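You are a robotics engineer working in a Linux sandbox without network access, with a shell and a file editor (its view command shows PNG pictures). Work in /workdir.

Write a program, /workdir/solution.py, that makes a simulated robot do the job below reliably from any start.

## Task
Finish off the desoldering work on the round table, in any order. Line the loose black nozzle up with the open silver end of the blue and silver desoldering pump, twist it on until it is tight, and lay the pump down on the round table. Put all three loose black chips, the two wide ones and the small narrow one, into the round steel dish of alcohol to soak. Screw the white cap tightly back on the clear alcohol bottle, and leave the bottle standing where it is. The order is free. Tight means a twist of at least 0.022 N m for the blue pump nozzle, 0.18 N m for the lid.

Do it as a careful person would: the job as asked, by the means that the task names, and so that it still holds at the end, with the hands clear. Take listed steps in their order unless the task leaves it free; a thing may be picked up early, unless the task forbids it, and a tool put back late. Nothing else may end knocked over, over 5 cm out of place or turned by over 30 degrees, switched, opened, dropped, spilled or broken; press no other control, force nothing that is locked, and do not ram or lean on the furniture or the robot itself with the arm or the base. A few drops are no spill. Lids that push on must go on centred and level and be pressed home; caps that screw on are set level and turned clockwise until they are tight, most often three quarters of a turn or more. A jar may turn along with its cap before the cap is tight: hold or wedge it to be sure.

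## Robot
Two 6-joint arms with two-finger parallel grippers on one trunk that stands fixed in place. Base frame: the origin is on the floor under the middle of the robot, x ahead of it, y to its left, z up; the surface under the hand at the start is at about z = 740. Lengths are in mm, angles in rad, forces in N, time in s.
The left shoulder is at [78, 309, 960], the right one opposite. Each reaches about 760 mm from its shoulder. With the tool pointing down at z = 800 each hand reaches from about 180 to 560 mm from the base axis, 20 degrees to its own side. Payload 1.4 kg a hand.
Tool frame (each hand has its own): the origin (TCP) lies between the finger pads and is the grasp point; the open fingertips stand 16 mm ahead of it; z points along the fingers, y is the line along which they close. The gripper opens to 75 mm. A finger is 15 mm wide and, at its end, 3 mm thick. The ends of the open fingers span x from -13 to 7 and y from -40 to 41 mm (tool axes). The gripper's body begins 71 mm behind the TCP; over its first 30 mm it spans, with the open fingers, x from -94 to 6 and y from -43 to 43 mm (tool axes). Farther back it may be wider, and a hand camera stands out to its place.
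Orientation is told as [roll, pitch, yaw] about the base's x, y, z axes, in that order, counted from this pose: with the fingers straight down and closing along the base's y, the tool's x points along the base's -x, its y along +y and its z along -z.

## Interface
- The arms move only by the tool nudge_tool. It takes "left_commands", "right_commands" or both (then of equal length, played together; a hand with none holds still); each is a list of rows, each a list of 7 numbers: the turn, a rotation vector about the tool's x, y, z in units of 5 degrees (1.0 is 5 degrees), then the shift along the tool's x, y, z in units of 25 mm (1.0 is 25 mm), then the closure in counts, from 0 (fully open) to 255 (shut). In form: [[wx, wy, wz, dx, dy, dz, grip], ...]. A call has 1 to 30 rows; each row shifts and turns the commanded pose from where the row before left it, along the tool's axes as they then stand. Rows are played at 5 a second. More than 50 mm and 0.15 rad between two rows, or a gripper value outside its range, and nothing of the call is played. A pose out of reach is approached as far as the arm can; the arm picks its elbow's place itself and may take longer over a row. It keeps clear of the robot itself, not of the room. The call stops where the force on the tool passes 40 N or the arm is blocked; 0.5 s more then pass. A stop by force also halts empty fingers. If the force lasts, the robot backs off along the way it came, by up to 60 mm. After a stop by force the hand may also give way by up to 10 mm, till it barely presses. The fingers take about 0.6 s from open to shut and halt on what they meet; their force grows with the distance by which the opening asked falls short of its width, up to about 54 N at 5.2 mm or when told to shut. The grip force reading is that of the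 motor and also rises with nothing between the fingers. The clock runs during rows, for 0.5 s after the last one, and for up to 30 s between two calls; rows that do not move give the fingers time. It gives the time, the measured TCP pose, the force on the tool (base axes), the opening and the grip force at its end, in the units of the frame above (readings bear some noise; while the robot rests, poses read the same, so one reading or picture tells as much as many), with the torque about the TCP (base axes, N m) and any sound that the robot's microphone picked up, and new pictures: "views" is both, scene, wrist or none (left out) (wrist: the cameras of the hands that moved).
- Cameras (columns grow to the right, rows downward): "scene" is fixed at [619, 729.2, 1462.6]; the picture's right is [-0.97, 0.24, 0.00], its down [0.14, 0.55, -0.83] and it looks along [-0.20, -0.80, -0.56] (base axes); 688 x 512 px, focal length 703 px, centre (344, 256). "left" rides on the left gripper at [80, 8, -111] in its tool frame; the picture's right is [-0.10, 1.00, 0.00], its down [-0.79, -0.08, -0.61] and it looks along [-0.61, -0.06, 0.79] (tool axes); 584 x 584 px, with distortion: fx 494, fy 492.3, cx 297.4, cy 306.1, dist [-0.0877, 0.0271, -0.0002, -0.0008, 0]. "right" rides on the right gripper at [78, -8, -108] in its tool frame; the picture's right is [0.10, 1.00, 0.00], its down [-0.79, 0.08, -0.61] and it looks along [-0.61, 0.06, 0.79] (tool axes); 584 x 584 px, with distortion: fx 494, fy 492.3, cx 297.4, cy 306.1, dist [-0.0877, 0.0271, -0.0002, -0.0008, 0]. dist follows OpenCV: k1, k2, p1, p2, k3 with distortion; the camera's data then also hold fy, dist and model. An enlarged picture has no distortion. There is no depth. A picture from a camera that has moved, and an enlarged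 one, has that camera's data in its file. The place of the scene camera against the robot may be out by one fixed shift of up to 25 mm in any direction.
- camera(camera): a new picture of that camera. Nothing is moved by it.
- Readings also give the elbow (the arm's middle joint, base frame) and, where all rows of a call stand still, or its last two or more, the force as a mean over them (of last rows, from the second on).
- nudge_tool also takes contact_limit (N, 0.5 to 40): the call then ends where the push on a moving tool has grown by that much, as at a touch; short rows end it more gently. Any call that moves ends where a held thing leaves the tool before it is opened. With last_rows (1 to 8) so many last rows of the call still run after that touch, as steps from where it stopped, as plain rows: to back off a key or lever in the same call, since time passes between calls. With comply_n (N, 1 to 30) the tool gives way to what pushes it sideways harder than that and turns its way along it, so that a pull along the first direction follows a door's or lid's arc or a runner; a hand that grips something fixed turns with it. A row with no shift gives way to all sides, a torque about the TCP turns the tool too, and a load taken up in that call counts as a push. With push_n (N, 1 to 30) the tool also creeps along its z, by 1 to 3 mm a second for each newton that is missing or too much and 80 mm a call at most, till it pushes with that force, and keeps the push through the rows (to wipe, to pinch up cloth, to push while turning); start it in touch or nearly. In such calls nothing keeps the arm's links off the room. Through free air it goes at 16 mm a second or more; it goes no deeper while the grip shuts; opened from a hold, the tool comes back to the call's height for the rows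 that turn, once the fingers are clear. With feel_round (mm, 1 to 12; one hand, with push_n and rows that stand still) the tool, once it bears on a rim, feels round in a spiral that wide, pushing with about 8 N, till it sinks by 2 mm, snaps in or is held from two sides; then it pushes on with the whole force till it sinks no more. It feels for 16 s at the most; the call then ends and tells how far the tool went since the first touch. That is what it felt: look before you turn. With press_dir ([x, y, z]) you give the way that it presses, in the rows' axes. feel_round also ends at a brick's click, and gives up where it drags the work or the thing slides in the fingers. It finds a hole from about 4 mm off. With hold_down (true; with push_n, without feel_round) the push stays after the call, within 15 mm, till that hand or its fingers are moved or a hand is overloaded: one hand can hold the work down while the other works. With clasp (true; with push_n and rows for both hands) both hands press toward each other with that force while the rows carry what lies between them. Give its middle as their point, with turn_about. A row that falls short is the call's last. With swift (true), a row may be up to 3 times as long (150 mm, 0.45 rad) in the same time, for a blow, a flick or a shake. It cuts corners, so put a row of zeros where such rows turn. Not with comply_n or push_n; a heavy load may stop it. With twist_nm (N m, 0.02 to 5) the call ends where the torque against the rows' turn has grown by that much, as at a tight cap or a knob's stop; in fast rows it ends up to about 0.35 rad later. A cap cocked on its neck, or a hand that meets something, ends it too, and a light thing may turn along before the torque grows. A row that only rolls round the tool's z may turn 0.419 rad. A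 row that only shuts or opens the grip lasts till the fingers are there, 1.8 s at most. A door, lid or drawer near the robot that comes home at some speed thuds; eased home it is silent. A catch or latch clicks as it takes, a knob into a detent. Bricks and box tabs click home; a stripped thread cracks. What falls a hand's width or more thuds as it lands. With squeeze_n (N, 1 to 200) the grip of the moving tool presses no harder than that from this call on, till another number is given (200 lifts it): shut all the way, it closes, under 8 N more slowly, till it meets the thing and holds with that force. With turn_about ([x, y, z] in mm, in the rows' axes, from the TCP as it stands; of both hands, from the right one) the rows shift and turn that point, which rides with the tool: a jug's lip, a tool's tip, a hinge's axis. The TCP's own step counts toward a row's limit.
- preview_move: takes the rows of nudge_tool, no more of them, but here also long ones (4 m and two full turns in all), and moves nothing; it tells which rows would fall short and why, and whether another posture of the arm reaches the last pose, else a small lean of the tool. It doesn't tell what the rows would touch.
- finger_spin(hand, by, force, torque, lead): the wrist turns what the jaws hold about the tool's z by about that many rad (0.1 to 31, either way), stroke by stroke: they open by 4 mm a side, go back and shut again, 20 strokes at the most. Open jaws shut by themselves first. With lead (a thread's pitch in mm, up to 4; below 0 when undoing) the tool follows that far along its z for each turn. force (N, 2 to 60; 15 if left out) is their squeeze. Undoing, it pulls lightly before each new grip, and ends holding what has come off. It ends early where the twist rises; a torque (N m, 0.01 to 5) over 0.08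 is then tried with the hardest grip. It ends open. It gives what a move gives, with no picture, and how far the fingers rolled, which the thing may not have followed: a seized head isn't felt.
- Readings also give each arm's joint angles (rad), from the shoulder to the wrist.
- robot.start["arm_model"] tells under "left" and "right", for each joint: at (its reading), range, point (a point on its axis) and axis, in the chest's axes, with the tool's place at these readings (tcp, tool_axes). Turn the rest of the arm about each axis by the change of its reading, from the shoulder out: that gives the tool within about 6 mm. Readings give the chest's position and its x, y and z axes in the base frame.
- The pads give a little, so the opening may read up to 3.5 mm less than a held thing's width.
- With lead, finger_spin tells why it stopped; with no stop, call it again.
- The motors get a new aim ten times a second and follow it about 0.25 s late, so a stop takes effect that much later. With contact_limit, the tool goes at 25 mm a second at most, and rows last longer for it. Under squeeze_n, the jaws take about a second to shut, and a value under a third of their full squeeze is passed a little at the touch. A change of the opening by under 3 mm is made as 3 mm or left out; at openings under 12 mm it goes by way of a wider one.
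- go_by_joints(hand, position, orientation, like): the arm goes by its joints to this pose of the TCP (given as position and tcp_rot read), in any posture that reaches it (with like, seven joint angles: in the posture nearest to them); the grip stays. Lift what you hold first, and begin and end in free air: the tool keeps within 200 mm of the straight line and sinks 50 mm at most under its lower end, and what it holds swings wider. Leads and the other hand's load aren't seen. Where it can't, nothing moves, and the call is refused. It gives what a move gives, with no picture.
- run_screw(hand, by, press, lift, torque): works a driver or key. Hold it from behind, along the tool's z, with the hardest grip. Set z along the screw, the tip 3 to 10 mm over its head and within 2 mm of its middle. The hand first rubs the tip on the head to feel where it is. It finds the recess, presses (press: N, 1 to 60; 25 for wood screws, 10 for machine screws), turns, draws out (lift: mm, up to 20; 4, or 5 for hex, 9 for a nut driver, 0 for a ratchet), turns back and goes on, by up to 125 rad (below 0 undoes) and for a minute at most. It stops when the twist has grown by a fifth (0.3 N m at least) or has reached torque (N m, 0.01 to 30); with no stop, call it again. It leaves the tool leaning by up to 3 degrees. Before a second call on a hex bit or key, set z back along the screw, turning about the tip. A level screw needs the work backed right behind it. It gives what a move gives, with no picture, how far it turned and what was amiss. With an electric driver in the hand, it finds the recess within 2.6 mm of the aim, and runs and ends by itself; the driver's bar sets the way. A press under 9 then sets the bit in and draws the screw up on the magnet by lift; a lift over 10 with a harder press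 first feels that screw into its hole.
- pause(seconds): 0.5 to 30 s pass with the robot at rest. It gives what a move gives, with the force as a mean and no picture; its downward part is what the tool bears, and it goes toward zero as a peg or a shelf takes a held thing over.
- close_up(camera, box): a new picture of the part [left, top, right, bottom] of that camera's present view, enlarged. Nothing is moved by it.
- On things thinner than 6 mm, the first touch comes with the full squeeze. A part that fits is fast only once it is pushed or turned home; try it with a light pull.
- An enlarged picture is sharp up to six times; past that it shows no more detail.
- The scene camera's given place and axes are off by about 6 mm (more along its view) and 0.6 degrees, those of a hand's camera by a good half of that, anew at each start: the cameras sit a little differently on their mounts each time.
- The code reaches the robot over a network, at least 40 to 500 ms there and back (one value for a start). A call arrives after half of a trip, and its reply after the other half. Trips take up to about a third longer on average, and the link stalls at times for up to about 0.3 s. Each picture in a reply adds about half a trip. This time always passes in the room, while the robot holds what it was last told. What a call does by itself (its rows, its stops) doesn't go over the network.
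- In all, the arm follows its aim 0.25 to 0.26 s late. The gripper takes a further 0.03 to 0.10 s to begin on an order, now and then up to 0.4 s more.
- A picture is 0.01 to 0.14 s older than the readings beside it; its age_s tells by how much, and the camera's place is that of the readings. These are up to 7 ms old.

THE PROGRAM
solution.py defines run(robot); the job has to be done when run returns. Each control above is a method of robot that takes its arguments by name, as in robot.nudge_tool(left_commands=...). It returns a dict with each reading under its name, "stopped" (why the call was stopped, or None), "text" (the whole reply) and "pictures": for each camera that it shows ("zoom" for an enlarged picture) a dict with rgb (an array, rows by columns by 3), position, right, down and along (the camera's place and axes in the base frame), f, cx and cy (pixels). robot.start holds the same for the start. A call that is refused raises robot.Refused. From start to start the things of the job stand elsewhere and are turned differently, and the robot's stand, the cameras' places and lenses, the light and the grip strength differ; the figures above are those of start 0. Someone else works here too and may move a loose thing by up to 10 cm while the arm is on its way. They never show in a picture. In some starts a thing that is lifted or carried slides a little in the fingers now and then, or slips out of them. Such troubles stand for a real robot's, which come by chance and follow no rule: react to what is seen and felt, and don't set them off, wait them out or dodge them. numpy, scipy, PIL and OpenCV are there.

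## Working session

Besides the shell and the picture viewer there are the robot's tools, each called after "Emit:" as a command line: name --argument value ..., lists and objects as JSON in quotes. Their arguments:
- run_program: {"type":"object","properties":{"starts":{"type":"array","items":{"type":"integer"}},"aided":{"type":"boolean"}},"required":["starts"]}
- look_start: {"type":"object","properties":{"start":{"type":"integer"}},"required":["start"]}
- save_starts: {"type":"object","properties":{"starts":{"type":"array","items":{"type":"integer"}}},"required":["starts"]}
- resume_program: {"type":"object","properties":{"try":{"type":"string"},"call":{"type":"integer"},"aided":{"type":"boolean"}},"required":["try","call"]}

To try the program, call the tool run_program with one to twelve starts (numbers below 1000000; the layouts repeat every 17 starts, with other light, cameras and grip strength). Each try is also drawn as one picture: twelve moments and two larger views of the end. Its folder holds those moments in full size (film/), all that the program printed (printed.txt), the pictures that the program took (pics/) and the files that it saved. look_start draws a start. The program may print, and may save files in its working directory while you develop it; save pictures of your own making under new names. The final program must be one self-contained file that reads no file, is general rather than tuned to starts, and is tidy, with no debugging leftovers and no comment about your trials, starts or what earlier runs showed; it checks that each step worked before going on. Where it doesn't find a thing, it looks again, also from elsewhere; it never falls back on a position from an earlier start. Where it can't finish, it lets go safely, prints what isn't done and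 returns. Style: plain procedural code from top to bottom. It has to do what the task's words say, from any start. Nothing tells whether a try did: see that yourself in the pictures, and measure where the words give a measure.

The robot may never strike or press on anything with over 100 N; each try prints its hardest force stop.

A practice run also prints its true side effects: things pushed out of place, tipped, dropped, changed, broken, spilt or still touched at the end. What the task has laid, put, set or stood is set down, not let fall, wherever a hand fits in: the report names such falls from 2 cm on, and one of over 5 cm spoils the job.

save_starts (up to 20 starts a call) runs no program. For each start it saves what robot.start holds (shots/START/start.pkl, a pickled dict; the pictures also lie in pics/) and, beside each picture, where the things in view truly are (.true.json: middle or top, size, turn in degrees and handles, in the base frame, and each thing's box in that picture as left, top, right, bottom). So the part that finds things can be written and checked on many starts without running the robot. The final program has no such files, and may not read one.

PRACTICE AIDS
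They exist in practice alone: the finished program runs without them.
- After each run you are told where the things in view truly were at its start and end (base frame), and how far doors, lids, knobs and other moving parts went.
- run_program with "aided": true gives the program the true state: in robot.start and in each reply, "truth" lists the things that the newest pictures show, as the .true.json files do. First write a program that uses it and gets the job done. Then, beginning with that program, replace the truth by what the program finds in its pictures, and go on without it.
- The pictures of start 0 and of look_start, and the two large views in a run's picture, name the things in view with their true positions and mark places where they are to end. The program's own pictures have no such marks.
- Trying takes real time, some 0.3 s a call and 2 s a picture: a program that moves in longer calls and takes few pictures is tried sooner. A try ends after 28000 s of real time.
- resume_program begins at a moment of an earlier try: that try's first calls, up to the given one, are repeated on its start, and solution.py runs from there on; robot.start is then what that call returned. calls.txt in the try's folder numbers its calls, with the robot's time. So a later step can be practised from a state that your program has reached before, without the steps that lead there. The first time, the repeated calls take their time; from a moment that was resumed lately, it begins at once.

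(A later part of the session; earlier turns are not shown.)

```bash
cd /workdir/dev && cat p/a_head.py p/b_kin.py p/c_move.py
```

```text
"""Finish off the desoldering work: chips into the dish, nozzle on the pump, cap on the bottle.

The arms' readings are several degrees off, so every hand picture is matched against the
weave of the tablecloth as the scene camera sees it.  That gives the true pose of the hand.
All places below are in that table frame, in mm; angles are in rad.
"""
from itertools import product

import cv2
import numpy as np
from scipy.optimize import least_squares
from scipy.spatial import cKDTree
from scipy.spatial.transform import Rotation

HANDS = ("left", "right")
TABLE_Z = 740.0
TABLE_RADIUS = 283.0
CLEAR_Z = 945.0                    # height of the TCP at which the fingers pass over everything
TIP = 16.0                         # the fingertips stand this far ahead of the TCP
UP = np.array([0.0, 0.0, 1.0])
TOOL_DOWN = np.diag([-1.0, 1.0, -1.0])
JOINTS = [0, 1, 3, 4, 5, 6]        # the readings' third joint is fixed
SAG = np.radians([0.0, 0.05, 0.05, 0.7, 0.6, 0.3])    # usual give of each joint per N m

state = {}                         # the robot, its latest readings, the table and the things
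arms = {}                          # for each hand: its model, calibration and last command


class Trouble(Exception):
    """A step did not work out."""


# ---------------------------------------------------------------- geometry

def norm(v):
    return float(np.linalg.norm(v))


def unit(v):
    return np.asarray(v, float) / norm(v)


def turn(rotvec):
    return cv2.Rodrigues(np.asarray(rotvec, float))[0]


def rotvec_of(matrix):
    return Rotation.from_matrix(matrix).as_rotvec()


def orthonormal(matrix):
    u, _, vt = np.linalg.svd(matrix)
    return u @ vt


def attitude(yaw, lean=0.0):
    """Tool axes: turned by yaw, the fingers leaning away from the camera's side by lean."""
    return turn([0, 0, yaw]) @ turn([0, -lean, 0]) @ TOOL_DOWN


def heading(angle):
    return np.array([np.cos(angle), np.sin(angle), 0.0])


def wrap(angle):
    return (angle + np.pi) % (2 * np.pi) - np.pi


def at_height(point, height):
    return np.array([point[0], point[1], TABLE_Z + height])


# ---------------------------------------------------------------- arm model

def load_arm(hand, start):
    model = start["arm_model"][hand]
    chest = np.array(start["chest position"], float)
    axes = np.array(model["axis"], float)[JOINTS]
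    camera = make_view(start["pictures"][hand])
    position, rotation = read_pose(hand, start)
    arm = dict(at=np.array(model["at"])[JOINTS], limits=np.array(model["range"])[JOINTS],
               points=np.array(model["point"])[JOINTS] + chest,
               axes=axes / np.linalg.norm(axes, axis=1)[:, None],
               tcp=np.array(model["tcp"]) + chest, tool=orthonormal(np.array(model["tool_axes"]).T),
               eye=rotation.T @ (camera["C"] - position), eye_axes=rotation.T @ camera["R"],
               offsets=np.zeros(6), sag=SAG.copy(), shift=np.zeros(3),
               fix=(np.zeros(3), np.zeros(3)), grip=0, held=None)
    arm["limits"][2, 0] = 0.5    # the elbow stays bent
    arms[hand] = arm
    arm["aim"] = read_joints(hand)


def chain(hand, q):
    """The tool's place and axes, and each joint's point and axis, at the joint angles q."""
    arm = arms[hand]
    rotation, shift, points, axes = np.eye(3), np.zeros(3), [], []
    for point, axis, angle in zip(arm["points"], arm["axes"], q - arm["at"]):
        points.append(rotation @ point + shift)
        axes.append(rotation @ axis)
        step = turn(axis * angle)
        shift = shift + rotation @ (point - step @ point)
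        rotation = rotation @ step
    return rotation @ arm["tcp"] + shift, rotation @ arm["tool"], np.array(points), np.array(axes)


def gravity_torques(hand, q):
    position, rotation, points, axes = chain(hand, q)
    middles = np.array([(points[1] + points[2]) / 2, (points[2] + points[3]) / 2, points[4],
                        points[5], position + rotation @ [-44, 0, -90]])
    weights = np.array([1.5, 1.0, 0.45, 0.4, 0.7]) * 9.81e-3
    torques = np.zeros(6)
    for j in range(1, 6):
        lever = weights[j - 1:] @ (middles[j - 1:] - points[j])
        torques[j] = axes[j, 1] * lever[0] - axes[j, 0] * lever[1]
    return torques


def true_chain(hand, q):
    """As chain, but where the arm truly stands when its joints read q."""
    arm = arms[hand]
    position, rotation, points, axes = chain(hand, q + arm["offsets"] + arm["sag"] * gravity_torques(hand, q))
    shift = arm["shift"] + arm["fix"][0]
    return position + shift, turn(arm["fix"][1]) @ rotation, points + shift, axes


def solve_joints(hand, position, rotation, q, model=true_chain, steps=40, margin=0.0):
    """Joint readings near q that bring the tool to a pose, and by how much (mm) they miss it."""
    low, high = (arms[hand]["limits"] + [margin, -margin]).T
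    for _ in range(steps):
        here, axes_here, points, axes = model(hand, q)
        error = np.r_[position - here, 200 * cv2.Rodrigues(rotation @ axes_here.T)[0].ravel()]
        if norm(error) < 0.02:
            break
        jacobian = np.vstack([np.cross(axes, here - points).T, 200 * axes.T])
        pull = jacobian.T @ error
        jacobian *= ((q > low) | (pull > 0)) & ((q < high) | (pull < 0))
        step = np.linalg.solve(jacobian.T @ jacobian + 50 * np.eye(6), jacobian.T @ error)
        moved = np.clip(q + step * min(1.0, 0.4 / np.abs(step).max()), low, high)
        if np.abs(moved - q).max() < 1e-4:
            break
        q = moved
    return q, norm(error)


def bearing(hand, point):
    """The direction from an arm's base to a point."""
    base = arms[hand]["points"][0]
    return np.arctan2(point[1] - base[1], point[0] - base[0])


def posture(hand, position, rotation, margin=0.06):
    """Joint readings for a pose, well inside their ranges, or None."""
    side = 1.0 if hand == "right" else -1.0
    towards = bearing(hand, position)
    roll = wrap(towards - np.arctan2(-rotation[0, 1], rotation[1, 1]))
    seed = np.array([side * towards, 0.7, 1.3, 1.0, np.pi / 2, np.clip(side * roll, -2, 2)])
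    q, miss = solve_joints(hand, position, rotation, seed)
    low, high = arms[hand]["limits"].T
    return q if miss < 0.3 and np.all(q > low + margin) and np.all(q < high - margin) else None


def read_pose(hand, readings):
    rotation = Rotation.from_euler("xyz", readings[hand + "_tcp_rot"]).as_matrix() @ TOOL_DOWN
    return np.array(readings[hand + "_position"], float), rotation


def read_joints(hand):
    """The joint readings, refined by the finer reading of the tool's place."""
    q = np.array(state["readings"][hand + "_joint angles"], float)[JOINTS]
    return solve_joints(hand, *read_pose(hand, state["readings"]), q, chain, steps=2)[0]


def tool_pose(hand):
    return true_chain(hand, read_joints(hand))[:2]


def other_than(hand):
    return HANDS[hand == "left"]


def opening(hand):
    return state["readings"][hand + "_grip_width"]


# ---------------------------------------------------------------- moving

FRICTION = np.array([4.0, 11.0, 5.0, 3.8, 3.8, 3.8]) * 1e-3    # how far a moving joint trails its command


def call(name, **arguments):
    reply = getattr(state["robot"], name)(**arguments)
    state["readings"].update({key: value for key, value in reply.items() if key != "pictures"})
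    return reply


def rows_through(hand, aims):
    """Rows for nudge_tool that lead the command through a list of joint angles."""
    rows = []
    position, rotation = chain(hand, arms[hand]["aim"])[:2]
    for q in aims:
        next_position, next_rotation = chain(hand, q)[:2]
        spin = rotvec_of(rotation.T @ next_rotation)
        parts = int(max(norm(spin) / 0.145, norm(next_position - position) / 48)) + 1
        for _ in range(parts):
            shift = rotation.T @ (next_position - position) / parts
            rows.append([*map(float, spin / parts / np.radians(5)), *map(float, shift / 25), arms[hand]["grip"]])
            rotation = rotation @ turn(spin / parts)
        position, rotation = next_position, next_rotation
    return rows


def play(hand, path, touching=False, **options):
    """Lead the joints through a list of readings.  Returns True if a twist_nm among the options ended it.

    The command runs ahead by what friction holds back.  What a hand in free air still misses
    at the end goes into the estimate of where its command stands.
    """
    drive, aims = np.zeros(6), []
    for before, q in zip([read_joints(hand), *path], path):
        drive = np.clip(drive + (q - before) / 0.002, -1, 1)
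        aims.append(q + FRICTION * drive)
    rows = rows_through(hand, aims)
    for first in range(0, len(rows), 30):
        stopped = call("nudge_tool", **{hand + "_commands": rows[first:first + 30]}, **options)["stopped"]
        if stopped:
            break
    miss = read_joints(hand) - path[-1]
    share = 0.0 if touching else 0.6 if np.abs(miss).max() < 0.03 else 1.0
    arms[hand]["aim"] = read_joints(hand) if stopped else aims[-1] + share * miss
    for holder in HANDS:
        check_hold(holder)
    if stopped and "torque" not in stopped:
        raise Trouble(f"the {hand} arm was stopped: {stopped}")
    return bool(stopped)


def check_hold(hand):
    thing = arms[hand]["held"]
    if thing and opening(hand) < thing["width"] - 4:
        arms[hand]["held"] = None
        raise Trouble(f"the {thing['kind']} slipped out of the {hand} hand")


def swing(hand, q, pace=1.0):
    """Go by the joints to the readings q, through free air."""
    begin = read_joints(hand)
    distance = norm(chain(hand, q)[0] - chain(hand, begin)[0])
    count = int(max(distance / 35, np.abs(q - begin).max() / 0.11) / pace) + 2
    shares = np.linspace(0, 1, count + 1)[1:]
    arms[hand]["fix"] = (np.zeros(3), np.zeros(3))
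    play(hand, [begin + (q - begin) * (s + (1 - np.cos(np.pi * s)) / 2) / 2 for s in shares])


def line(hand, position, rotation=None, step=15.0, touching=False):
    """Move the tool straight to a pose, by rows of about step mm."""
    q = read_joints(hand)
    begin, begin_rotation = true_chain(hand, q)[:2]
    spin = np.zeros(3) if rotation is None else rotvec_of(rotation @ begin_rotation.T)
    count = int(max(norm(position - begin) / step, norm(spin) / 0.1)) + 1
    path = []
    for share in np.linspace(0, 1, count + 1)[1:]:
        q = solve_joints(hand, begin + share * (position - begin), turn(share * spin) @ begin_rotation, q)[0]
        path.append(q)
    play(hand, path, touching)


def settle(hand, position, rotation, tolerance=1.2, tries=5):
    """Correct the tool in free air until it stands at a pose, asking for less after so many tries."""
    for slack in [0] * tries + [2, 3, 4, 6]:
        here, axes = tool_pose(hand)
        if norm(position - here) < tolerance + slack and norm(rotvec_of(rotation @ axes.T)) < 0.02 + 0.01 * slack:
            return
        line(hand, position, rotation, 8)
    check_arrival(hand, position, 8)


def check_arrival(hand, position, slack):
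    if norm(tool_pose(hand)[0] - position) > slack:
        raise Trouble(f"the {hand} hand did not get where it was sent")


def set_grip(hand, width, squeeze=200):
    """Open or shut the fingers to a width in mm."""
    arms[hand]["grip"] = int(round(np.clip(255 * (1 - width / 75), 0, 255)))
    if call("nudge_tool", **{hand + "_commands": [[0, 0, 0, 0, 0, 0, arms[hand]["grip"]]]}, squeeze_n=squeeze)["stopped"]:
        arms[hand]["aim"] = read_joints(hand)
```

```bash
cd /workdir/dev && cat p/d_view.py p/e_cloth.py p/f_survey.py
```

```text
# ---------------------------------------------------------------- pictures

def make_view(picture):
    axes = orthonormal(np.array([picture["right"], picture["down"], picture["along"]], float).T)
    lens = np.array([[picture["f"], 0, picture["cx"]], [0, picture.get("fy", picture["f"]), picture["cy"]], [0, 0, 1.0]])
    return dict(rgb=np.ascontiguousarray(picture["rgb"]), C=np.array(picture["position"], float), R=axes,
                K=lens, dist=np.array(picture.get("dist", np.zeros(5)), float))


def project(view, points):
    local = (points - view["C"]) @ view["R"]
    depth = np.maximum(local[..., 2], 1e-3)
    x, y = local[..., 0] / depth, local[..., 1] / depth
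    k1, k2, p1, p2, _ = view["dist"]
    if k1:
        r2 = np.minimum(x * x + y * y, 2.0)
        scale = 1 + k1 * r2 + k2 * r2 * r2
        x, y = (x * scale + 2 * p1 * x * y + p2 * (r2 + 2 * x * x),
                y * scale + p1 * (r2 + 2 * y * y) + 2 * p2 * x * y)
    lens = view["K"]
    return np.stack([lens[0, 0] * x + lens[0, 2], lens[1, 1] * y + lens[1, 2]], -1)


def rays(view, pixels):
    flat = cv2.undistortPoints(np.array(pixels, float).reshape(-1, 1, 2), view["K"], view["dist"]).reshape(-1, 2)
    return np.c_[flat, np.ones(len(flat))] @ view["R"].T


def on_level(view, pixels, height=0.0):
    """Where the rays through pixels meet the level plane at a height over the table."""
    directions = rays(view, pixels)
    return view["C"] + directions * ((TABLE_Z + height - view["C"][2]) / directions[:, 2])[:, None]


def sample(view, points, image=None):
    """The picture's values at a two-dimensional array of points in space."""
    pixels = project(view, points).astype(np.float32)
    return cv2.remap(view["rgb"] if image is None else image, pixels[..., 0], pixels[..., 1], cv2.INTER_LINEAR)


def level_grid(corner, shape, pitch, height=0.0):
    grid = np.empty((*shape, 3), np.float32)
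    grid[..., 0] = (corner[0] + pitch * np.arange(shape[0]))[:, None]
    grid[..., 1] = corner[1] + pitch * np.arange(shape[1])
    grid[..., 2] = TABLE_Z + height
    return grid


def displaced(view, change):
    """A view whose camera is shifted by change[:3] and turned by change[3:] mm at 300 mm."""
    return dict(view, C=view["C"] + change[:3], R=turn(change[3:] / 300) @ view["R"])


def blur(image, sigma):
    return cv2.GaussianBlur(image, (0, 0), sigma)


def scene_view(box=None):
    if box is None:
        view = make_view(call("camera", camera="scene")["pictures"]["scene"])
    else:
        view = make_view(call("close_up", camera="scene", box=[int(v) for v in box])["pictures"]["zoom"])
    return dict(view, C=state["scene"]["C"], R=state["scene"]["R"])


def scene_close_up(middle, reach):
    """An enlarged scene picture of everything within reach of a point."""
    whole = state["scene"]
    rows, columns = whole["rgb"].shape[:2]
    half = reach * whole["K"][0, 0] / norm(middle - whole["C"]) * np.array([1.0, rows / columns])
    centre = np.clip(project(whole, middle), half, [columns, rows] - half)
    return scene_view([*(centre - half), *(centre + half)])


def hand_view(hand, box=None):
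    """A new picture of a hand's camera, placed by the calibrated arm model."""
    if box is None:
        view = make_view(call("camera", camera=hand)["pictures"][hand])
    else:
        view = make_view(call("close_up", camera=hand, box=[int(v) for v in box])["pictures"]["zoom"])
    return dict(view, **camera_pose(hand, *tool_pose(hand)), hand=hand, q=read_joints(hand), width=opening(hand))


def camera_pose(hand, position, rotation):
    return dict(C=position + rotation @ arms[hand]["eye"], R=rotation @ arms[hand]["eye_axes"])


# ---------------------------------------------------------------- the hand's true pose, from the tablecloth

MAP_PITCH = 0.6
MAP_SIZE = 1200
PATCH = 18


def weave(rgb):
    """The cloth's fine mottle at unit contrast in a picture of the table's plane, and where it shows."""
    colour = rgb.astype(np.float32)
    grey = np.log(colour.mean(2) + 5)
    smooth = blur(colour, 1.7)
    plain = np.abs(blur(grey, 1.5) - blur(grey, 4.2)) < 0.06
    cloth = plain & (smooth.mean(2) > 45) & (smooth[..., 0] > smooth[..., 2])
    cloth = cv2.erode(cloth.astype(np.uint8), np.ones((5, 5))).astype(np.float32)

    def local_mean(image, sigma):
        return blur(image * cloth, sigma) / (blur(cloth, sigma) + 1e-4)

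    fine = (local_mean(grey, 0.85) - local_mean(grey, 4.2)) * cloth
    return fine / np.sqrt(local_mean(fine * fine, 6.5) + 1e-6) * cloth, cloth


def build_map(views):
    """Lay the weave of the views together; later views replace earlier ones."""
    corner = state["table"][:2] - MAP_SIZE * MAP_PITCH / 2
    grid = level_grid(corner, (MAP_SIZE, MAP_SIZE), MAP_PITCH)
    pattern, known = np.zeros((2, MAP_SIZE, MAP_SIZE), np.float32)
    for view in views:
        fine, cloth = weave(sample(view, grid))
        pattern, known = np.where(cloth > 0, fine, pattern), np.maximum(known, cloth)
    state["map"] = dict(grid=grid, pattern=pattern, known=known)


def match_patches(view, search, most):
    """Points of the table as the view places them, and where the map has the same weave."""
    grid, pattern, known = (state["map"][key] for key in ("grid", "pattern", "known"))
    shown = np.argwhere((sample(view, grid[::8, ::8]).max(2) > 45) & (known[::8, ::8] > 0)) * 8
    if len(shown) < 40:
        return np.zeros((0, 3)), np.zeros((0, 3))
    border = PATCH + search
    low, high = np.maximum(shown.min(0), search), np.minimum(shown.max(0), MAP_SIZE - search)
    fine, cloth = weave(sample(view, grid[low[0]:high[0], low[1]:high[1]]))
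    cover = cv2.blur(cloth, (2 * PATCH, 2 * PATCH))[PATCH:-PATCH:16, PATCH:-PATCH:16]
    places = np.argwhere(cover > 0.75) * 16 + PATCH
    seen, mapped = [], []
    for i, j in places[np.unique(np.linspace(0, len(places) - 1, min(most, len(places))).astype(int))]:
        a, b = low + (i, j)
        score = cv2.matchTemplate(pattern[a - border:a + border, b - border:b + border],
                                  fine[i - PATCH:i + PATCH, j - PATCH:j + PATCH], cv2.TM_CCORR)
        k, m = np.unravel_index(score.argmax(), score.shape)
        if score[k, m] > 0.25 * (2 * PATCH) ** 2 and 0 < min(k, m) and max(k, m) < 2 * search:
            shift = [k + peak_offset(*score[k - 1:k + 2, m]) - search, m + peak_offset(*score[k, m - 1:m + 2]) - search, 0]
            seen.append(grid[a, b])
            mapped.append(grid[a, b] + MAP_PITCH * np.array(shift))
    return np.array(seen, float).reshape(-1, 3), np.array(mapped, float).reshape(-1, 3)


def peak_offset(before, peak, after):
    return 0.5 * (after - before) / max(2 * peak - after - before, 1e-9)


def fit_camera(view, points, pixels):
    """The view with its camera placed so that the points fall on the pixels, and what is left over."""
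    fit = least_squares(lambda x: np.r_[(project(displaced(view, x), points) - pixels).ravel(), x * 0.02],
                        np.zeros(6), loss="soft_l1", f_scale=0.3)
    return displaced(view, fit.x), fit.fun[:-6]


def register(view, rough=False):
    """The view with its camera placed by the weave, or None if too little of that is matched."""
    stages = [(100, 2.5, 90), (12, 1.5, 150), (3, 1.0, 250)] if rough else [(20, 1.2, 100), (3, 0.5, 250)]
    for search, tolerance, most in stages:
        seen, mapped = match_patches(view, search, most)
        if len(seen) < 15:
            return None
        agree = cv2.findHomography(seen[:, :2], mapped[:, :2], cv2.RANSAC, tolerance, maxIters=5000)[1].ravel() > 0
        if agree.sum() < 12:
            return None
        points, pixels = mapped[agree], project(view, seen[agree])
        view = fit_camera(view, points, pixels)[0]
    return dict(view, points=points, pixels=pixels) if len(points) >= 25 else None


def look(hand):
    """Take a hand picture and correct the hand's pose by it."""
    arm = arms[hand]
    view = hand_view(hand)
    placed = register(view)
    if placed is None or np.linalg.eigvalsh(np.cov(placed["points"][:, :2].T))[0] < 12 ** 2:
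        return view
    position, rotation = tool_pose(hand)
    seen_rotation = placed["R"] @ arm["eye_axes"].T
    seen_position = placed["C"] - seen_rotation @ arm["eye"]
    arm["fix"] = (arm["fix"][0] + seen_position - position,
                  rotvec_of(seen_rotation @ rotation.T @ turn(arm["fix"][1])))
    return placed


# ---------------------------------------------------------------- survey and calibration

def find_table(view):
    """The middle of the round table, from the largest even patch of cloth that a scene picture shows."""
    corner, pitch = np.array([0.0, -600.0]), 3.0
    colour = blur(sample(view, level_grid(corner, (400, 400), pitch)).astype(np.float32), 1) + 1
    warmth = np.log(colour[..., 0] / colour[..., 2])
    light = colour.mean(2) > 0.6 * np.percentile(colour.mean(2), 93)
    cloth = cv2.morphologyEx((light & (warmth < 0.5)).astype(np.uint8), cv2.MORPH_CLOSE, np.ones((9, 9)))
    inside = cv2.circle(np.zeros((241, 241), np.float32), (120, 120), 100, 1, -1)
    outside = cv2.circle(np.zeros((241, 241), np.float32), (120, 120), 112, 1, 16)
    score = cv2.filter2D(cloth.astype(np.float32), -1, inside - outside, borderType=cv2.BORDER_CONSTANT)
    return at_height(corner + pitch * np.array(np.unravel_index(score.argmax(), score.shape)), 0)


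def viewing_posture(hand, point, roll, height, lean=0.0, bank=0.0):
    """Joint readings from which the hand's camera has a point of the table in the clear part of its picture."""
    yaw = bearing(hand, point) + roll
    for extra in np.arange(0.0, 0.9, 0.1):
        for ahead in (0.4, 0.55):
            rotation = attitude(yaw, lean + extra) @ turn([bank, 0, 0])
            sight = rotation @ [-np.sin(ahead), 0, np.cos(ahead)]
            eye = point + sight * height / sight[2]
            position = eye - rotation @ arms[hand]["eye"]
            q = posture(hand, position, rotation)
            if q is not None and position[2] >= CLEAR_Z - 15:
                return q
    return None


def survey_views(hand):
    """Pictures of the hand's side of the table from well differing postures."""
    side = 1.0 if hand == "left" else -1.0
    stations = [(-50, 200, 0.0, 320, -0.2, 0.0), (-140, 150, -1.3, 320, 0.0, 0.0), (-170, 60, 0.0, 380, -0.1, 0.2),
                (-170, 70, 1.1, 310, 0.0, 0.0), (-50, 60, 0.0, 320, 0.25, -0.2)]
    views = []
    for dx, dy, roll, height, lean, bank in stations:
        q = viewing_posture(hand, state["table"] + [dx, side * dy, 0], side * roll, height, lean, side * bank)
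        if q is not None:
            go(hand, q)
            views.append(hand_view(hand))
    return views


FINGERTIP = np.array([5.0, 1.6, 15.0])    # the point that find_fingertips sees; y is counted from the pad


def find_fingertips(hand, views):
    """Pixels of the two open fingertips, which stay dark while the background changes."""
    grey = np.max([view["rgb"].mean(2) for view in views], 0).astype(np.float32)
    view = dict(views[0], C=arms[hand]["eye"], R=arms[hand]["eye_axes"])
    tips = []
    for side in (-1, 1):
        u, v = project(view, fingertip(side, 75.0)).astype(int)
        window = cv2.resize(grey[v - 45:v + 45, u - 45:u + 45], None, fx=4, fy=4, interpolation=cv2.INTER_CUBIC)
        dark = window < (np.percentile(window, 2) + np.percentile(window, 70)) / 2
        _, labels = cv2.connectedComponents(dark.astype(np.uint8))
        rows, columns = np.nonzero(labels == np.bincount(labels[-1][dark[-1]]).argmax())
        end = rows < rows.min() + 24
        tips.append([(columns[end].mean() - 1.5) / 4 + u - 45, (rows[end].mean() - 1.5) / 4 + v - 45])
    return np.array(tips)


def fingertip(side, width):
    return np.array([FINGERTIP[0], side * (width / 2 + FINGERTIP[1]), FINGERTIP[2]])


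def calibrate_eye(hand, views):
    """Find where the camera sits on its hand from where it sees the fingertips."""
    arm = arms[hand]
    tips = np.array([fingertip(side, opening(hand)) for side in (-1, 1)])
    pixels = find_fingertips(hand, views)
    view = dict(views[0], C=arm["eye"], R=arm["eye_axes"])
    fit = least_squares(lambda x: np.r_[(project(displaced(view, x), tips) - pixels).ravel() / 0.3, x[:3] / 4, x[3:] / 1.5], np.zeros(6))
    if np.abs(fit.x).max() < 20:
        view = displaced(view, fit.x)
        arm["eye"], arm["eye_axes"] = view["C"], view["R"]


def level_scene(views):
    """Tilt the scene camera until the table is a true plane to all the hand pictures."""
    scene = state["scene"]
    scene_pixels = [project(scene, view["points"]) for view in views]

    def refit(tilt):
        tilted = displaced(scene, np.r_[0, 0, 0, tilt, 0])
        return tilted, [fit_camera(view, on_level(tilted, pixels), view["pixels"])
                        for view, pixels in zip(views, scene_pixels)]

    fit = least_squares(lambda tilt: np.concatenate([rest for _, rest in refit(tilt - 100)[1]]), np.full(2, 100.0),
                        diff_step=0.003, loss="soft_l1", f_scale=0.3, max_nfev=4)
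    state["scene"], fits = refit(fit.x - 100)
    return [view for view, _ in fits]


def calibrate_arms(views):
    """Fit the joints' offsets and give, and the map's place and scale, to the placed hand pictures."""
    middle = state["table"]
    spreads = np.r_[np.radians([2.0, 2.0, 2.0, 3.0, 3.0, 3.0]), np.radians([0.01, 0.08, 0.08, 0.4, 0.4, 0.3]), 1.0, 1.0]

    def apply(x):
        for hand, values in zip(HANDS, x[5:].reshape(2, -1) * spreads):
            arms[hand].update(offsets=values[:6], sag=SAG + values[6:12], shift=np.r_[values[12:], 2 * x[4]])
        spin = turn(0.01 * x[3] * UP)
        return lambda view: dict(view, C=middle + (1 + 0.05 * x[0]) * spin @ (view["C"] - middle) + np.r_[30 * x[1:3], 0],
                                 R=spin @ view["R"])

    def misfit(x):
        to_base = apply(x)
        errors = [x]
        for view in map(to_base, views):
            model = camera_pose(view["hand"], *true_chain(view["hand"], view["q"])[:2])
            errors += [(view["C"] - model["C"]) / 1.0, cv2.Rodrigues(view["R"] @ model["R"].T)[0].ravel() / 0.004]
        return np.concatenate(errors)

    fit = least_squares(misfit, np.zeros(5 + 2 * len(spreads)), loss="soft_l1", f_scale=2.0, max_nfev=12)
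    to_base = apply(fit.x)
    state["scene"] = to_base(state["scene"])
    return [to_base(view) for view in views]


def calibrate(scene_views, hand_views):
    for hand in HANDS:
        calibrate_eye(hand, [view for view in hand_views if view["hand"] == hand])
    build_map(scene_views)
    placed = [view for view in (register(view, rough=True) for view in hand_views) if view is not None]
    placed = calibrate_arms(level_scene(placed))
    scene_views = [dict(view, C=state["scene"]["C"], R=state["scene"]["R"]) for view in scene_views]
    build_map(scene_views)
    return scene_views, placed


def survey():
    """Look the table over with all three cameras and calibrate them and the arms against it."""
    start = state["robot"].start
    state.update(scene=make_view(start["pictures"]["scene"]), things=[])
    for hand in HANDS:
        load_arm(hand, start)
    for hand in HANDS:
        park(hand)
    whole = scene_view()
    state["table"] = find_table(whole)
    scene_views = [whole] + [scene_close_up(state["table"] + [-110, dy, 0], 210) for dy in (-130, 130)]
    hand_views = []
    for hand in HANDS:
        hand_views += survey_views(hand)
        park(hand)
    scene_views, hand_views = calibrate(scene_views, hand_views)
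    views = [prepare(view) for view in scene_views[1:] + hand_views]
    state["table"] = find_rings(views, [(0, TABLE_RADIUS)], state["table"], 45, 2.0)[0]
    return views
```

```bash
cd /workdir/dev && cat p/g_find.py p/h_fit.py p/i_space.py
```

```text
# ---------------------------------------------------------------- finding things

FINGER = np.array([[16, -6, 3], [4, -16, 4.5], [-8, -27, 6.5], [-20, -38, 12], [-31, -47, 17],
                   [-43, -68, 22], [-50, -92, 25], [-70, -92, 25]], float)    # z, back x, thickness


def finger_corners(side, width):
    return np.array([[x, side * (width / 2 + y), z] for z, back, thick in FINGER for x in (7, back) for y in (0, thick)])


def prepare(view):
    """Add the picture with the cloth's colour as white, and the part that the own gripper leaves free."""
    rows, columns = view["rgb"].shape[:2]
    free = np.zeros((rows, columns), np.uint8)
    free[3:-3, 3:-3] = 1
    if "hand" in view:
        own = dict(view, C=arms[view["hand"]]["eye"], R=arms[view["hand"]]["eye_axes"])
        body = np.array([[x, y, -58] for x in (7, -94) for y in (-70, 70)], float)
        for corners in (finger_corners(-1, view["width"]), finger_corners(1, view["width"]), body):
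            hull = cv2.convexHull(project(own, corners).astype(np.int32))
            cv2.fillConvexPoly(free, hull, 0)
            cv2.polylines(free, [hull], True, 0, 7)
    grid = state["map"]["grid"][::8, ::8]
    colours = sample(view, grid)[(sample(view, grid, free) > 0) & (state["map"]["known"][::8, ::8] > 0)]
    colours = colours if len(colours) > 30 else view["rgb"].reshape(-1, 3)
    cloth = np.median(colours[colours.mean(1) >= np.percentile(colours.mean(1), 40)], 0)
    return dict(view, tone=(view["rgb"] / cloth).astype(np.float32), free=free.astype(np.float32))


def region(middle, reach, pitch, height):
    count = 2 * int(reach / pitch) + 1
    return level_grid(np.asarray(middle[:2]) - pitch * (count // 2), (count, count), pitch, height)


def correlate(image, kernel):
    return cv2.filter2D(image, -1, kernel.astype(np.float32), borderType=cv2.BORDER_CONSTANT)


def ring_score(view, grid, radius, pitch):
    """For each point of a level grid, how well edges run along a circle round it, and how much of that shows."""
    tone = np.log(blur(sample(view, grid, view["tone"]), 0.8) + 0.1)
    free = cv2.erode((sample(view, grid, view["free"]) > 0.99).astype(np.float32), np.ones((5, 5)))
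    gx, gy = (cv2.Sobel(tone, -1, *order, scale=1 / 8) for order in ((0, 1), (1, 0)))
    xx, yy, xy = (gx * gx).sum(2), (gy * gy).sum(2), (gx * gy).sum(2)
    weight = free / (xx + yy + 0.035 ** 2)
    offsets = np.arange(-int(radius / pitch) - 3, int(radius / pitch) + 4) * pitch
    x, y = np.meshgrid(offsets, offsets, indexing="ij")
    ring = np.exp(-0.5 * ((np.hypot(x, y) - radius) / (0.7 * pitch)) ** 2).astype(np.float32)
    ring /= ring.sum()
    angle = 2 * np.arctan2(y, x)
    score = correlate((xx - yy) * weight, ring * np.cos(angle)) + correlate(2 * xy * weight, ring * np.sin(angle))
    return score, correlate(free, ring)


def best_point(score, grid):
    """The grid's point with the highest score, finer than the grid, and that score."""
    i, j = np.unravel_index(score[1:-1, 1:-1].argmax(), (len(score) - 2, score.shape[1] - 2))
    i, j = i + 1, j + 1
    steps = np.clip([peak_offset(*score[i - 1:i + 2, j]), peak_offset(*score[i, j - 1:j + 2])], -1, 1)
    return at_height(grid[i, j, :2] + steps * (grid[1, 0, 0] - grid[0, 0, 0]), 0), float(score[i, j])


def find_rings(views, rings, middle, reach, pitch):
    """The place of an upright round thing with edges at rings (height, radius), and how clearly it shows."""
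    margin = max(radius for _, radius in rings) + 3 * pitch
    total = shown = 0
    for height, radius in rings:
        grid = region(middle, reach + margin, pitch, height)
        for view in views:
            score, seen = ring_score(view, grid, radius, pitch)
            total, shown = total + score, shown + seen
    score = total / (shown + 0.15 * len(rings) * np.sqrt(len(views)))
    score[np.linalg.norm(grid[..., :2] - middle[:2], axis=2) > reach] = 0
    return best_point(score, grid)


def top_view(views, grid):
    """The middle value of what the views show on a level grid; not a number where none shows it."""
    layers = np.array([np.where(sample(view, grid, view["free"])[..., None] > 0.99, sample(view, grid, view["tone"]), np.nan)
                       for view in views])
    middle = np.maximum(np.isfinite(layers).sum(0) - 1, 0) // 2
    return np.take_along_axis(np.sort(layers, 0), middle[None], 0)[0]


def features(views, grid):
    """How black, how deep blue and how unlike the cloth the top view is, and where it shows the table."""
    tone = top_view(views, grid)
    known = np.isfinite(tone[..., 0]) & (np.linalg.norm(grid[..., :2] - state["table"][:2], axis=2) < TABLE_RADIUS - 2)
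    red, green, blue = np.nan_to_num(tone).transpose(2, 0, 1)
    grey = (red + green + blue) / 3
    bluish = np.clip(6 * (blue - red) / (blue + red + 0.15) - 1.2, 0, 1)
    reddish = np.clip(8 * (red - green) / (red + green + 0.1) - 0.3, 0, 1)
    return dict(black=np.clip((0.62 - grey) / 0.27, 0, 1) * (1 - bluish) * (1 - reddish),
                blue=bluish * np.clip((1.05 - blue) / 0.2, 0, 1),
                other=np.clip(np.maximum((0.85 - grey) / 0.2, 12 * (green - red) - 0.3), 0, 1),
                known=known.astype(np.float32))


def box(x0, x1, y0, y1):
    return lambda x, y: np.maximum(np.maximum(x0 - x, x - x1), np.maximum(y0 - y, y - y1))


def around(outside, near, far):
    return lambda x, y: np.maximum(near - outside(x, y), outside(x, y) - far)


def wide_body(x, y):
    return np.minimum(box(-15.5, 15.5, -5, 5)(x, y), box(-8.5, 8.5, 0, 11)(x, y))


def nozzle_body(x, y):
    return np.hypot(x, y) - 9.5


# Things as they look from above: the height of that view, their reach, and (feature, weight, part),
# where a part is a function that gives the distance outside it.
LOOKS = {
    "wide chip": (3.0, 32, [("black", 1.0, wide_body), ("black", -0.7, around(wide_body, 0.5, 5)),
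                            ("other", -0.45, around(box(-15.5, 15.5, -17.5, 11), 4, 10))]),
    "narrow chip": (4.0, 16, [("black", 1.0, box(-9.5, 9.5, -3.2, 3.2)),
                              ("black", -0.6, around(box(-9.5, 9.5, -3.2, 3.2), 0.5, 5)),
                              ("black", -0.4, lambda x, y: box(11, 15, -3, 3)(np.abs(x), y))]),
    "nozzle": (6.0, 17, [("black", 1.0, nozzle_body), ("black", -1.0, around(nozzle_body, 1, 6))]),
    "pump": (10.0, 86, [("blue", 0.5, box(9, 62, -10, 10)), ("blue", -0.5, around(box(9, 76, -10, 10), 0.5, 7)),
                        ("black", 0.2, box(64, 76, -8, 8)), ("other", 0.3, box(-76, 8, -10, 10)),
                        ("other", -0.2, around(box(-76, 76, -10, 10), 1, 7))]),
}


def find_flat(views, kind, middle, reach, pitch, yaws, taken=()):
    """The place and turn of a low thing near middle, and how well it matches.

    taken lists (place, radius) of patches in which it is not to be sought.
    """
    height, extent, parts = LOOKS[kind]
    grid = region(middle, reach + extent, pitch, height)
    seen = features(views, grid)
    offsets = np.arange(-int(extent / pitch), int(extent / pitch) + 1) * pitch
    x, y = np.meshgrid(offsets, offsets, indexing="ij")
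    allowed = np.linalg.norm(grid[..., :2] - middle[:2], axis=2) <= reach
    for place, radius in taken:
        allowed &= np.linalg.norm(grid[..., :2] - place[:2], axis=2) > radius
    found = []
    for yaw in yaws:
        score, shown = 0, 1
        for feature, weight, part in parts:
            inside = np.clip(0.5 - part(x * np.cos(yaw) + y * np.sin(yaw), y * np.cos(yaw) - x * np.sin(yaw)) / pitch, 0, 1)
            share = correlate(seen["known"], inside / inside.sum())
            score = score + weight * correlate(seen[feature] * seen["known"], inside / inside.sum()) / (share + 0.01)
            shown = shown + abs(weight) * (share - 1) / 2
        found.append((*best_point(score * np.clip(shown / 0.8, 0, 1) * allowed, grid), yaw))
    place, score, yaw = max(found, key=lambda entry: entry[1])
    return dict(kind=kind, place=place, yaw=yaw, score=score)


def refine_flat(views, thing, reach=5.0, span=0.2):
    yaws = thing["yaw"] + (np.linspace(-span, span, 11) if len(TURNS[thing["kind"]]) > 1 else np.zeros(1))
    return find_flat(views, thing["kind"], thing["place"], reach, 1.0 if thing["kind"] == "pump" else 0.5, yaws)


NOZZLE_LYING = 1.92                # the tilt of a nozzle that rests on its ring and its tip


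def find_nozzle_attitude(views, middle):
    """Whether the nozzle near a point stands or lies, and how, by the outline of its black part in each view."""
    pitch, level = 0.7, 7.0
    grid = region(middle, 36, pitch, level)
    parts = [(view, features([view], grid)) for view in views]
    parts = [(view, seen) for view, seen in parts if seen["known"].mean() > 0.3]
    black_part = np.array([radius * heading(angle) + along * UP for radius, along in ((9.9, -2.3), (9.9, 2.3), (3.2, 8.2))
                           for angle in np.arange(16) * np.pi / 8])
    found = []
    for tilt, height, yaw in [(0.0, 2.3, 0.0)] + [(NOZZLE_LYING, 10.1, yaw) for yaw in np.arange(48) * np.pi / 24]:
        points = at_height(middle, height) + black_part @ (turn(yaw * UP) @ turn([0, tilt, 0])).T
        score, shown = np.zeros(grid.shape[:2]), 0.5
        for view, seen in parts:
            corners = (on_level(view, project(view, points), level) - middle)[:, 1::-1] / pitch + 40
            inside = cv2.fillConvexPoly(np.zeros((81, 81), np.uint8), cv2.convexHull(corners.round().astype(np.int32)), 1)
            outside = cv2.dilate(inside, np.ones((9, 9))) - inside
            kernel = inside / inside.sum() - outside / outside.sum()
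            score += correlate((seen["black"] ** 2 - 0.5) * seen["known"], kernel)
            shown += correlate(seen["known"], np.abs(kernel) / 2)
        near = np.linalg.norm(grid[..., :2] - middle[:2], axis=2) < 14
        found.append((*best_point(score / shown * near, grid), tilt, yaw))
    place, score, tilt, yaw = max(found, key=lambda entry: entry[1])
    return dict(kind="nozzle", place=place, yaw=yaw, tilt=tilt, score=score)


RINGS = {"dish": [(46, 41), (46, 44)], "bottle": [(66, 26.25), (75, 26.25), (92.5, 26)], "cap": [(15.5, 13.7)]}
SIZES = {"dish": (45, 47), "bottle": (27, 138), "cap": (15, 17), "nozzle": (11, 28), "pump": (11, 24),
         "wide chip": (19, 6), "narrow chip": (10, 7)}    # radius and height
TURNS = {"pump": np.arange(60) * np.pi / 30, "wide chip": np.arange(24) * np.pi / 12,
         "narrow chip": np.arange(12) * np.pi / 12, "nozzle": [0.0]}


def footprint(thing):
    """Upright cylinders (place, radius, height) that hold a thing."""
    steps = np.arange(-94, 72, 8.5) if thing["kind"] == "pump" else [0.0]
    return [(thing["place"] + step * heading(thing["yaw"]), *SIZES[thing["kind"]]) for step in steps]


def find(views, kind, middle, reach, others=()):
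    """The best match for a kind of thing within reach of a point, away from other things."""
    if kind in RINGS:
        place, score = find_rings(views, RINGS[kind], middle, reach, 1.5)
        return dict(kind=kind, place=find_rings(views, RINGS[kind], place, 3, 0.5)[0], yaw=0.0, score=score)
    taken = [(place, radius + 3) for other in others for place, radius, _ in footprint(other)]
    return refine_flat(views, find_flat(views, kind, middle, reach, 2.5 if kind == "pump" else 1.5, TURNS[kind], taken))


# ---------------------------------------------------------------- fitting round things to their edges

def outline(view, origin, axis, shape):
    """Points on the edges that a round thing shows to a view, and the edges' directions there.

    Each entry of shape is (kind, radius, place along the axis[, second place]); kind is a
    "whole" ring, its "near" or "far" part, or the two "sides" of a cylinder.
    """
    towards = view["C"] - origin
    towards = towards - axis * (towards @ axis)
    front, across = unit(towards), np.cross(axis, unit(towards))
    points, directions = [], []
    for kind, radius, *along in shape:
        limit = np.arccos(min(radius / norm(towards), 0.9))
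        if kind == "sides":
            places, angles = np.tile(np.linspace(*along, 12), 2), np.repeat([limit, -limit], 12)
        else:
            angles = {"whole": np.linspace(-np.pi, np.pi, 48, endpoint=False), "near": np.linspace(-limit, limit, 24),
                      "far": np.linspace(limit, 2 * np.pi - limit, 24)}[kind]
            places = np.full(len(angles), along[0])
        spokes = np.outer(np.cos(angles), front) + np.outer(np.sin(angles), across)
        points.append(origin + np.outer(places, axis) + radius * spokes)
        directions.append(np.tile(axis, (len(angles), 1)) if kind == "sides" else np.cross(axis, spokes))
    return np.vstack(points), np.vstack(directions)


def edge_normals(view, points, directions):
    """The pixels of an outline's points, the outline's normals there, and the size of a pixel in mm."""
    pixels = project(view, points)
    tangents = project(view, points + 0.1 * directions) - pixels
    normals = tangents[:, ::-1] * [1, -1] / (np.linalg.norm(tangents, axis=1)[:, None] + 1e-9)
    return pixels, normals, norm(points.mean(0) - view["C"]) / view["K"][0, 0]


def edge_scores(view, points, directions, shifts):
    """For each of some shifts of an outline, how well it then lies on edges."""
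    _, normals, pixel_size = edge_normals(view, points, directions)
    tone = np.sqrt(blur(view["tone"], 0.25 / pixel_size))
    pixels = project(view, points + shifts[:, None])
    sides = [(pixels + side / pixel_size * normals).astype(np.float32) for side in (-0.4, 0.4)]
    inner, outer = (cv2.remap(tone, side, None, cv2.INTER_LINEAR, borderMode=cv2.BORDER_REPLICATE) for side in sides)
    strength = np.linalg.norm(outer - inner, axis=2) * cv2.remap(view["free"], sides[0], None, cv2.INTER_LINEAR)
    return (strength / (strength + 0.06)).mean(1)


def find_edges(view, points, directions, reach):
    """For points of an outline: the nearby edge's pixel, its normal in mm per pixel, and its weight."""
    pixels, normals, pixel_size = edge_normals(view, points, directions)
    steps = np.arange(-int(reach / pixel_size) - 3, int(reach / pixel_size) + 4)
    profiles, free = 0, 1
    for slide in (-2, -1, 0, 1, 2):
        places = ((pixels + slide * normals[:, ::-1] * [1, -1])[:, None] + steps[:, None] * normals[:, None]).astype(np.float32)
        profiles = profiles + cv2.remap(view["tone"], places[..., 0], places[..., 1], cv2.INTER_LINEAR) / 5
        free = free * cv2.remap(view["free"], places[..., 0], places[..., 1], cv2.INTER_LINEAR)
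    profiles = np.sqrt(cv2.GaussianBlur(profiles, (5, 1), 0.9))
    strength = np.linalg.norm(profiles[:, 2:] - profiles[:, :-2], axis=2) * (free[:, 1:-1] > 0.99)
    favoured = np.minimum(strength, 0.05 + 0.2 * strength) * np.exp(-0.5 * (steps[1:-1] * pixel_size / reach) ** 2)
    best = favoured[:, 1:-1].argmax(1) + 1
    before, peak, after = (strength[np.arange(len(best)), best + k] for k in (-1, 0, 1))
    offsets = steps[best + 1] + np.clip(0.5 * (after - before) / np.maximum(2 * peak - after - before, 1e-6), -1, 1)
    return pixels + offsets[:, None] * normals, normals * pixel_size, peak / (peak + 0.03)


def fit_round(views, shape, origin, axis, spread):
    """Place a round thing by its edges.  Returns its origin, its axis and the share of edges that agree.

    spread tells how far the origin (three values, mm) and the axis (rad) may be from the guess.
    """
    axis = unit(axis)
    tilts = np.linalg.svd(axis[None])[2][1:]

    def placed(x):
        return origin + x[:3] * spread[:3], unit(axis + spread[3] * x[3:] @ tilts)

    def misfit(x):
        return np.concatenate([((project(view, outline(view, *placed(x), shape)[0]) - pixels) * normals).sum(1)
                               for view, (pixels, normals, _) in zip(views, edges)])

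    steps = np.arange(-3 * spread[:3].max(), 3 * spread[:3].max(), 0.4)
    starts = np.array(list(product(steps, steps))) @ np.linalg.pinv(views[0]["R"][:, :2].T * spread[:3]).T
    starts = starts[np.linalg.norm(starts, axis=1) < 3]
    scores = np.mean([edge_scores(view, *outline(view, origin, axis, shape), starts * spread[:3]) for view in views], 0)
    x = np.r_[starts[np.argmax(scores - 0.004 * (starts ** 2).sum(1))], 0, 0]
    for reach in (1.2, 0.7, 0.5):
        edges = [find_edges(view, *outline(view, *placed(x), shape), reach) for view in views]
        weights, limit = np.concatenate([edge[2] for edge in edges]), 0.5 * reach
        x = x + least_squares(lambda change: np.r_[weights * limit * np.tanh(misfit(x + change) / limit), 0.3 * (x + change)],
                              np.zeros(5), max_nfev=15).x
    return *placed(x), float(np.mean((np.abs(misfit(x)) < 0.3) & (weights > 0.35)))


def from_tool(view):
    """A hand's view in that hand's tool frame."""
    return dict(view, C=arms[view["hand"]]["eye"], R=arms[view["hand"]]["eye_axes"])


# ---------------------------------------------------------------- keeping clear

CLUTTER_HEIGHT = 32.0              # the tools and leads that lie about stay under this
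CAMERA = np.array([87.0, 0.0, -122.0])


def hand_points(width):
    """Points all over a hand that is open by width, in its tool frame."""
    points = []
    for z in np.arange(TIP, -70, -5.0):
        back, thick = (np.interp(-z, -FINGER[:, 0], FINGER[:, k]) for k in (1, 2))
        points += [[x, side * (width / 2 + y), z]
                   for x, y, side in product(np.linspace(7, back, int((7 - back) / 12) + 2), (0, thick), (-1, 1))]
    points += product(np.linspace(7, -94, 7), np.linspace(-44, 44, 7), (-58, -100, -150, -200))
    points += [CAMERA + [27, 35, 27] * unit(way) for way in product((-1, 0, 1), repeat=3) if any(way)]
    return np.array(points + [[30, 0, -115]])


def body_points(thing):
    """Points all over a thing as it lies on the table."""
    return np.array([place + radius * heading(angle) + height * UP for place, radius, top in footprint(thing)
                     for angle in np.arange(8) * np.pi / 4 for height in (0, top)])


def obstacles(leave_out=None):
    """The things on the table as upright tubes: x, y, inner radius, outer radius, height."""
    return np.array([[*place[:2], -np.inf, radius, height] for thing in state["things"] if thing is not leave_out
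                     for place, radius, height in footprint(thing)]).reshape(-1, 5)


def room(points, tubes):
    """How far points stay from the tubes."""
    radial = np.linalg.norm(points[:, None, :2] - tubes[:, :2], axis=2)
    beside = np.maximum(radial - tubes[:, 3], tubes[:, 2] - radial)
    return np.maximum(beside, points[:, 2:] - TABLE_Z - tubes[:, 4]).min(initial=np.inf)


def edge_room(points):
    return TABLE_RADIUS - np.linalg.norm((points - state["table"])[..., :2], axis=-1)


def map_clutter(views):
    """Note where the table bears anything but the things of the job."""
    grid = region(state["table"], TABLE_RADIUS, 2.0, 8.0)
    seen = features(views, grid)
    other = cv2.morphologyEx((seen["other"] * seen["known"] > 0.8).astype(np.uint8), cv2.MORPH_OPEN, np.ones((2, 2)))
    points = grid[::2, ::2][other[::2, ::2] > 0]
    tubes = obstacles()
    apart = np.linalg.norm(points[:, None, :2] - tubes[:, :2], axis=2) > tubes[:, 3] + np.clip(0.7 * tubes[:, 4], 12, 35)
    state["clutter"] = cKDTree(points[apart.all(1) & (edge_room(points) > 18), :2])


def clutter_room(points):
    """How far the low ones of some points stay from the clutter."""
    return state["clutter"].query(points[points[:, 2] < TABLE_Z + CLUTTER_HEIGHT, :2])[0].min(initial=np.inf)


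def raised(hand, q, level):
    position, rotation = true_chain(hand, q)[:2]
    return q if position[2] >= level else solve_joints(hand, np.r_[position[:2], level], rotation, q, margin=0.08)[0]


def hand_and_load(hand):
    """Points all over a hand and what it holds, in its tool frame."""
    held = arms[hand]["held"]
    return np.vstack([hand_points(opening(hand))] + ([held["points"]] if held else []))


def placed_at(points, position, rotation):
    return position + points @ rotation.T


def go(hand, q):
    """Go up, across and down to the joint readings q, no higher than it takes to pass over everything."""
    if q is None:
        raise Trouble(f"the {hand} arm cannot reach a place it needs")
    other = other_than(hand)
    other_hand = [[x, y, -np.inf, 8, z - TABLE_Z] for x, y, z in placed_at(hand_and_load(other)[::3], *tool_pose(other))]
    tubes = np.vstack([obstacles(), other_hand, [0, 0, -np.inf, np.inf, CLUTTER_HEIGHT]])
    points, start, options = hand_and_load(hand), read_joints(hand), []
    for level in np.arange(TABLE_Z + 60, TABLE_Z + 320, 20):
        first, last = raised(hand, start, level), raised(hand, q, level)
        free = min(room(placed_at(points, *true_chain(hand, joints)[:2]), tubes) for joints in np.linspace(first, last, 30))
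        options.append((free, first, last))
        if free > 18:
            break
    free, first, last = max(options, key=lambda option: round(option[0]))
    if free < 0:
        raise Trouble(f"the way of the {hand} hand is blocked")
    if first is not start:
        line(hand, *true_chain(hand, first)[:2])
    swing(hand, last, 0.6 if arms[hand]["held"] else 1.0)
    if last is not q:
        line(hand, *true_chain(hand, q)[:2])
    check_arrival(hand, true_chain(hand, q)[0], 30)


def travel(hand, position, rotation):
    go(hand, posture(hand, position, rotation, 0.01))


def park(hand):
    """Swing an arm out to its side, where it hides none of the table from the scene camera."""
    side = 1.0 if hand == "left" else -1.0
    position = np.array([135.0, side * 490, 1010.0])
    if norm(tool_pose(hand)[0] - position) > 30:
        travel(hand, position, attitude(side * 1.2))
```

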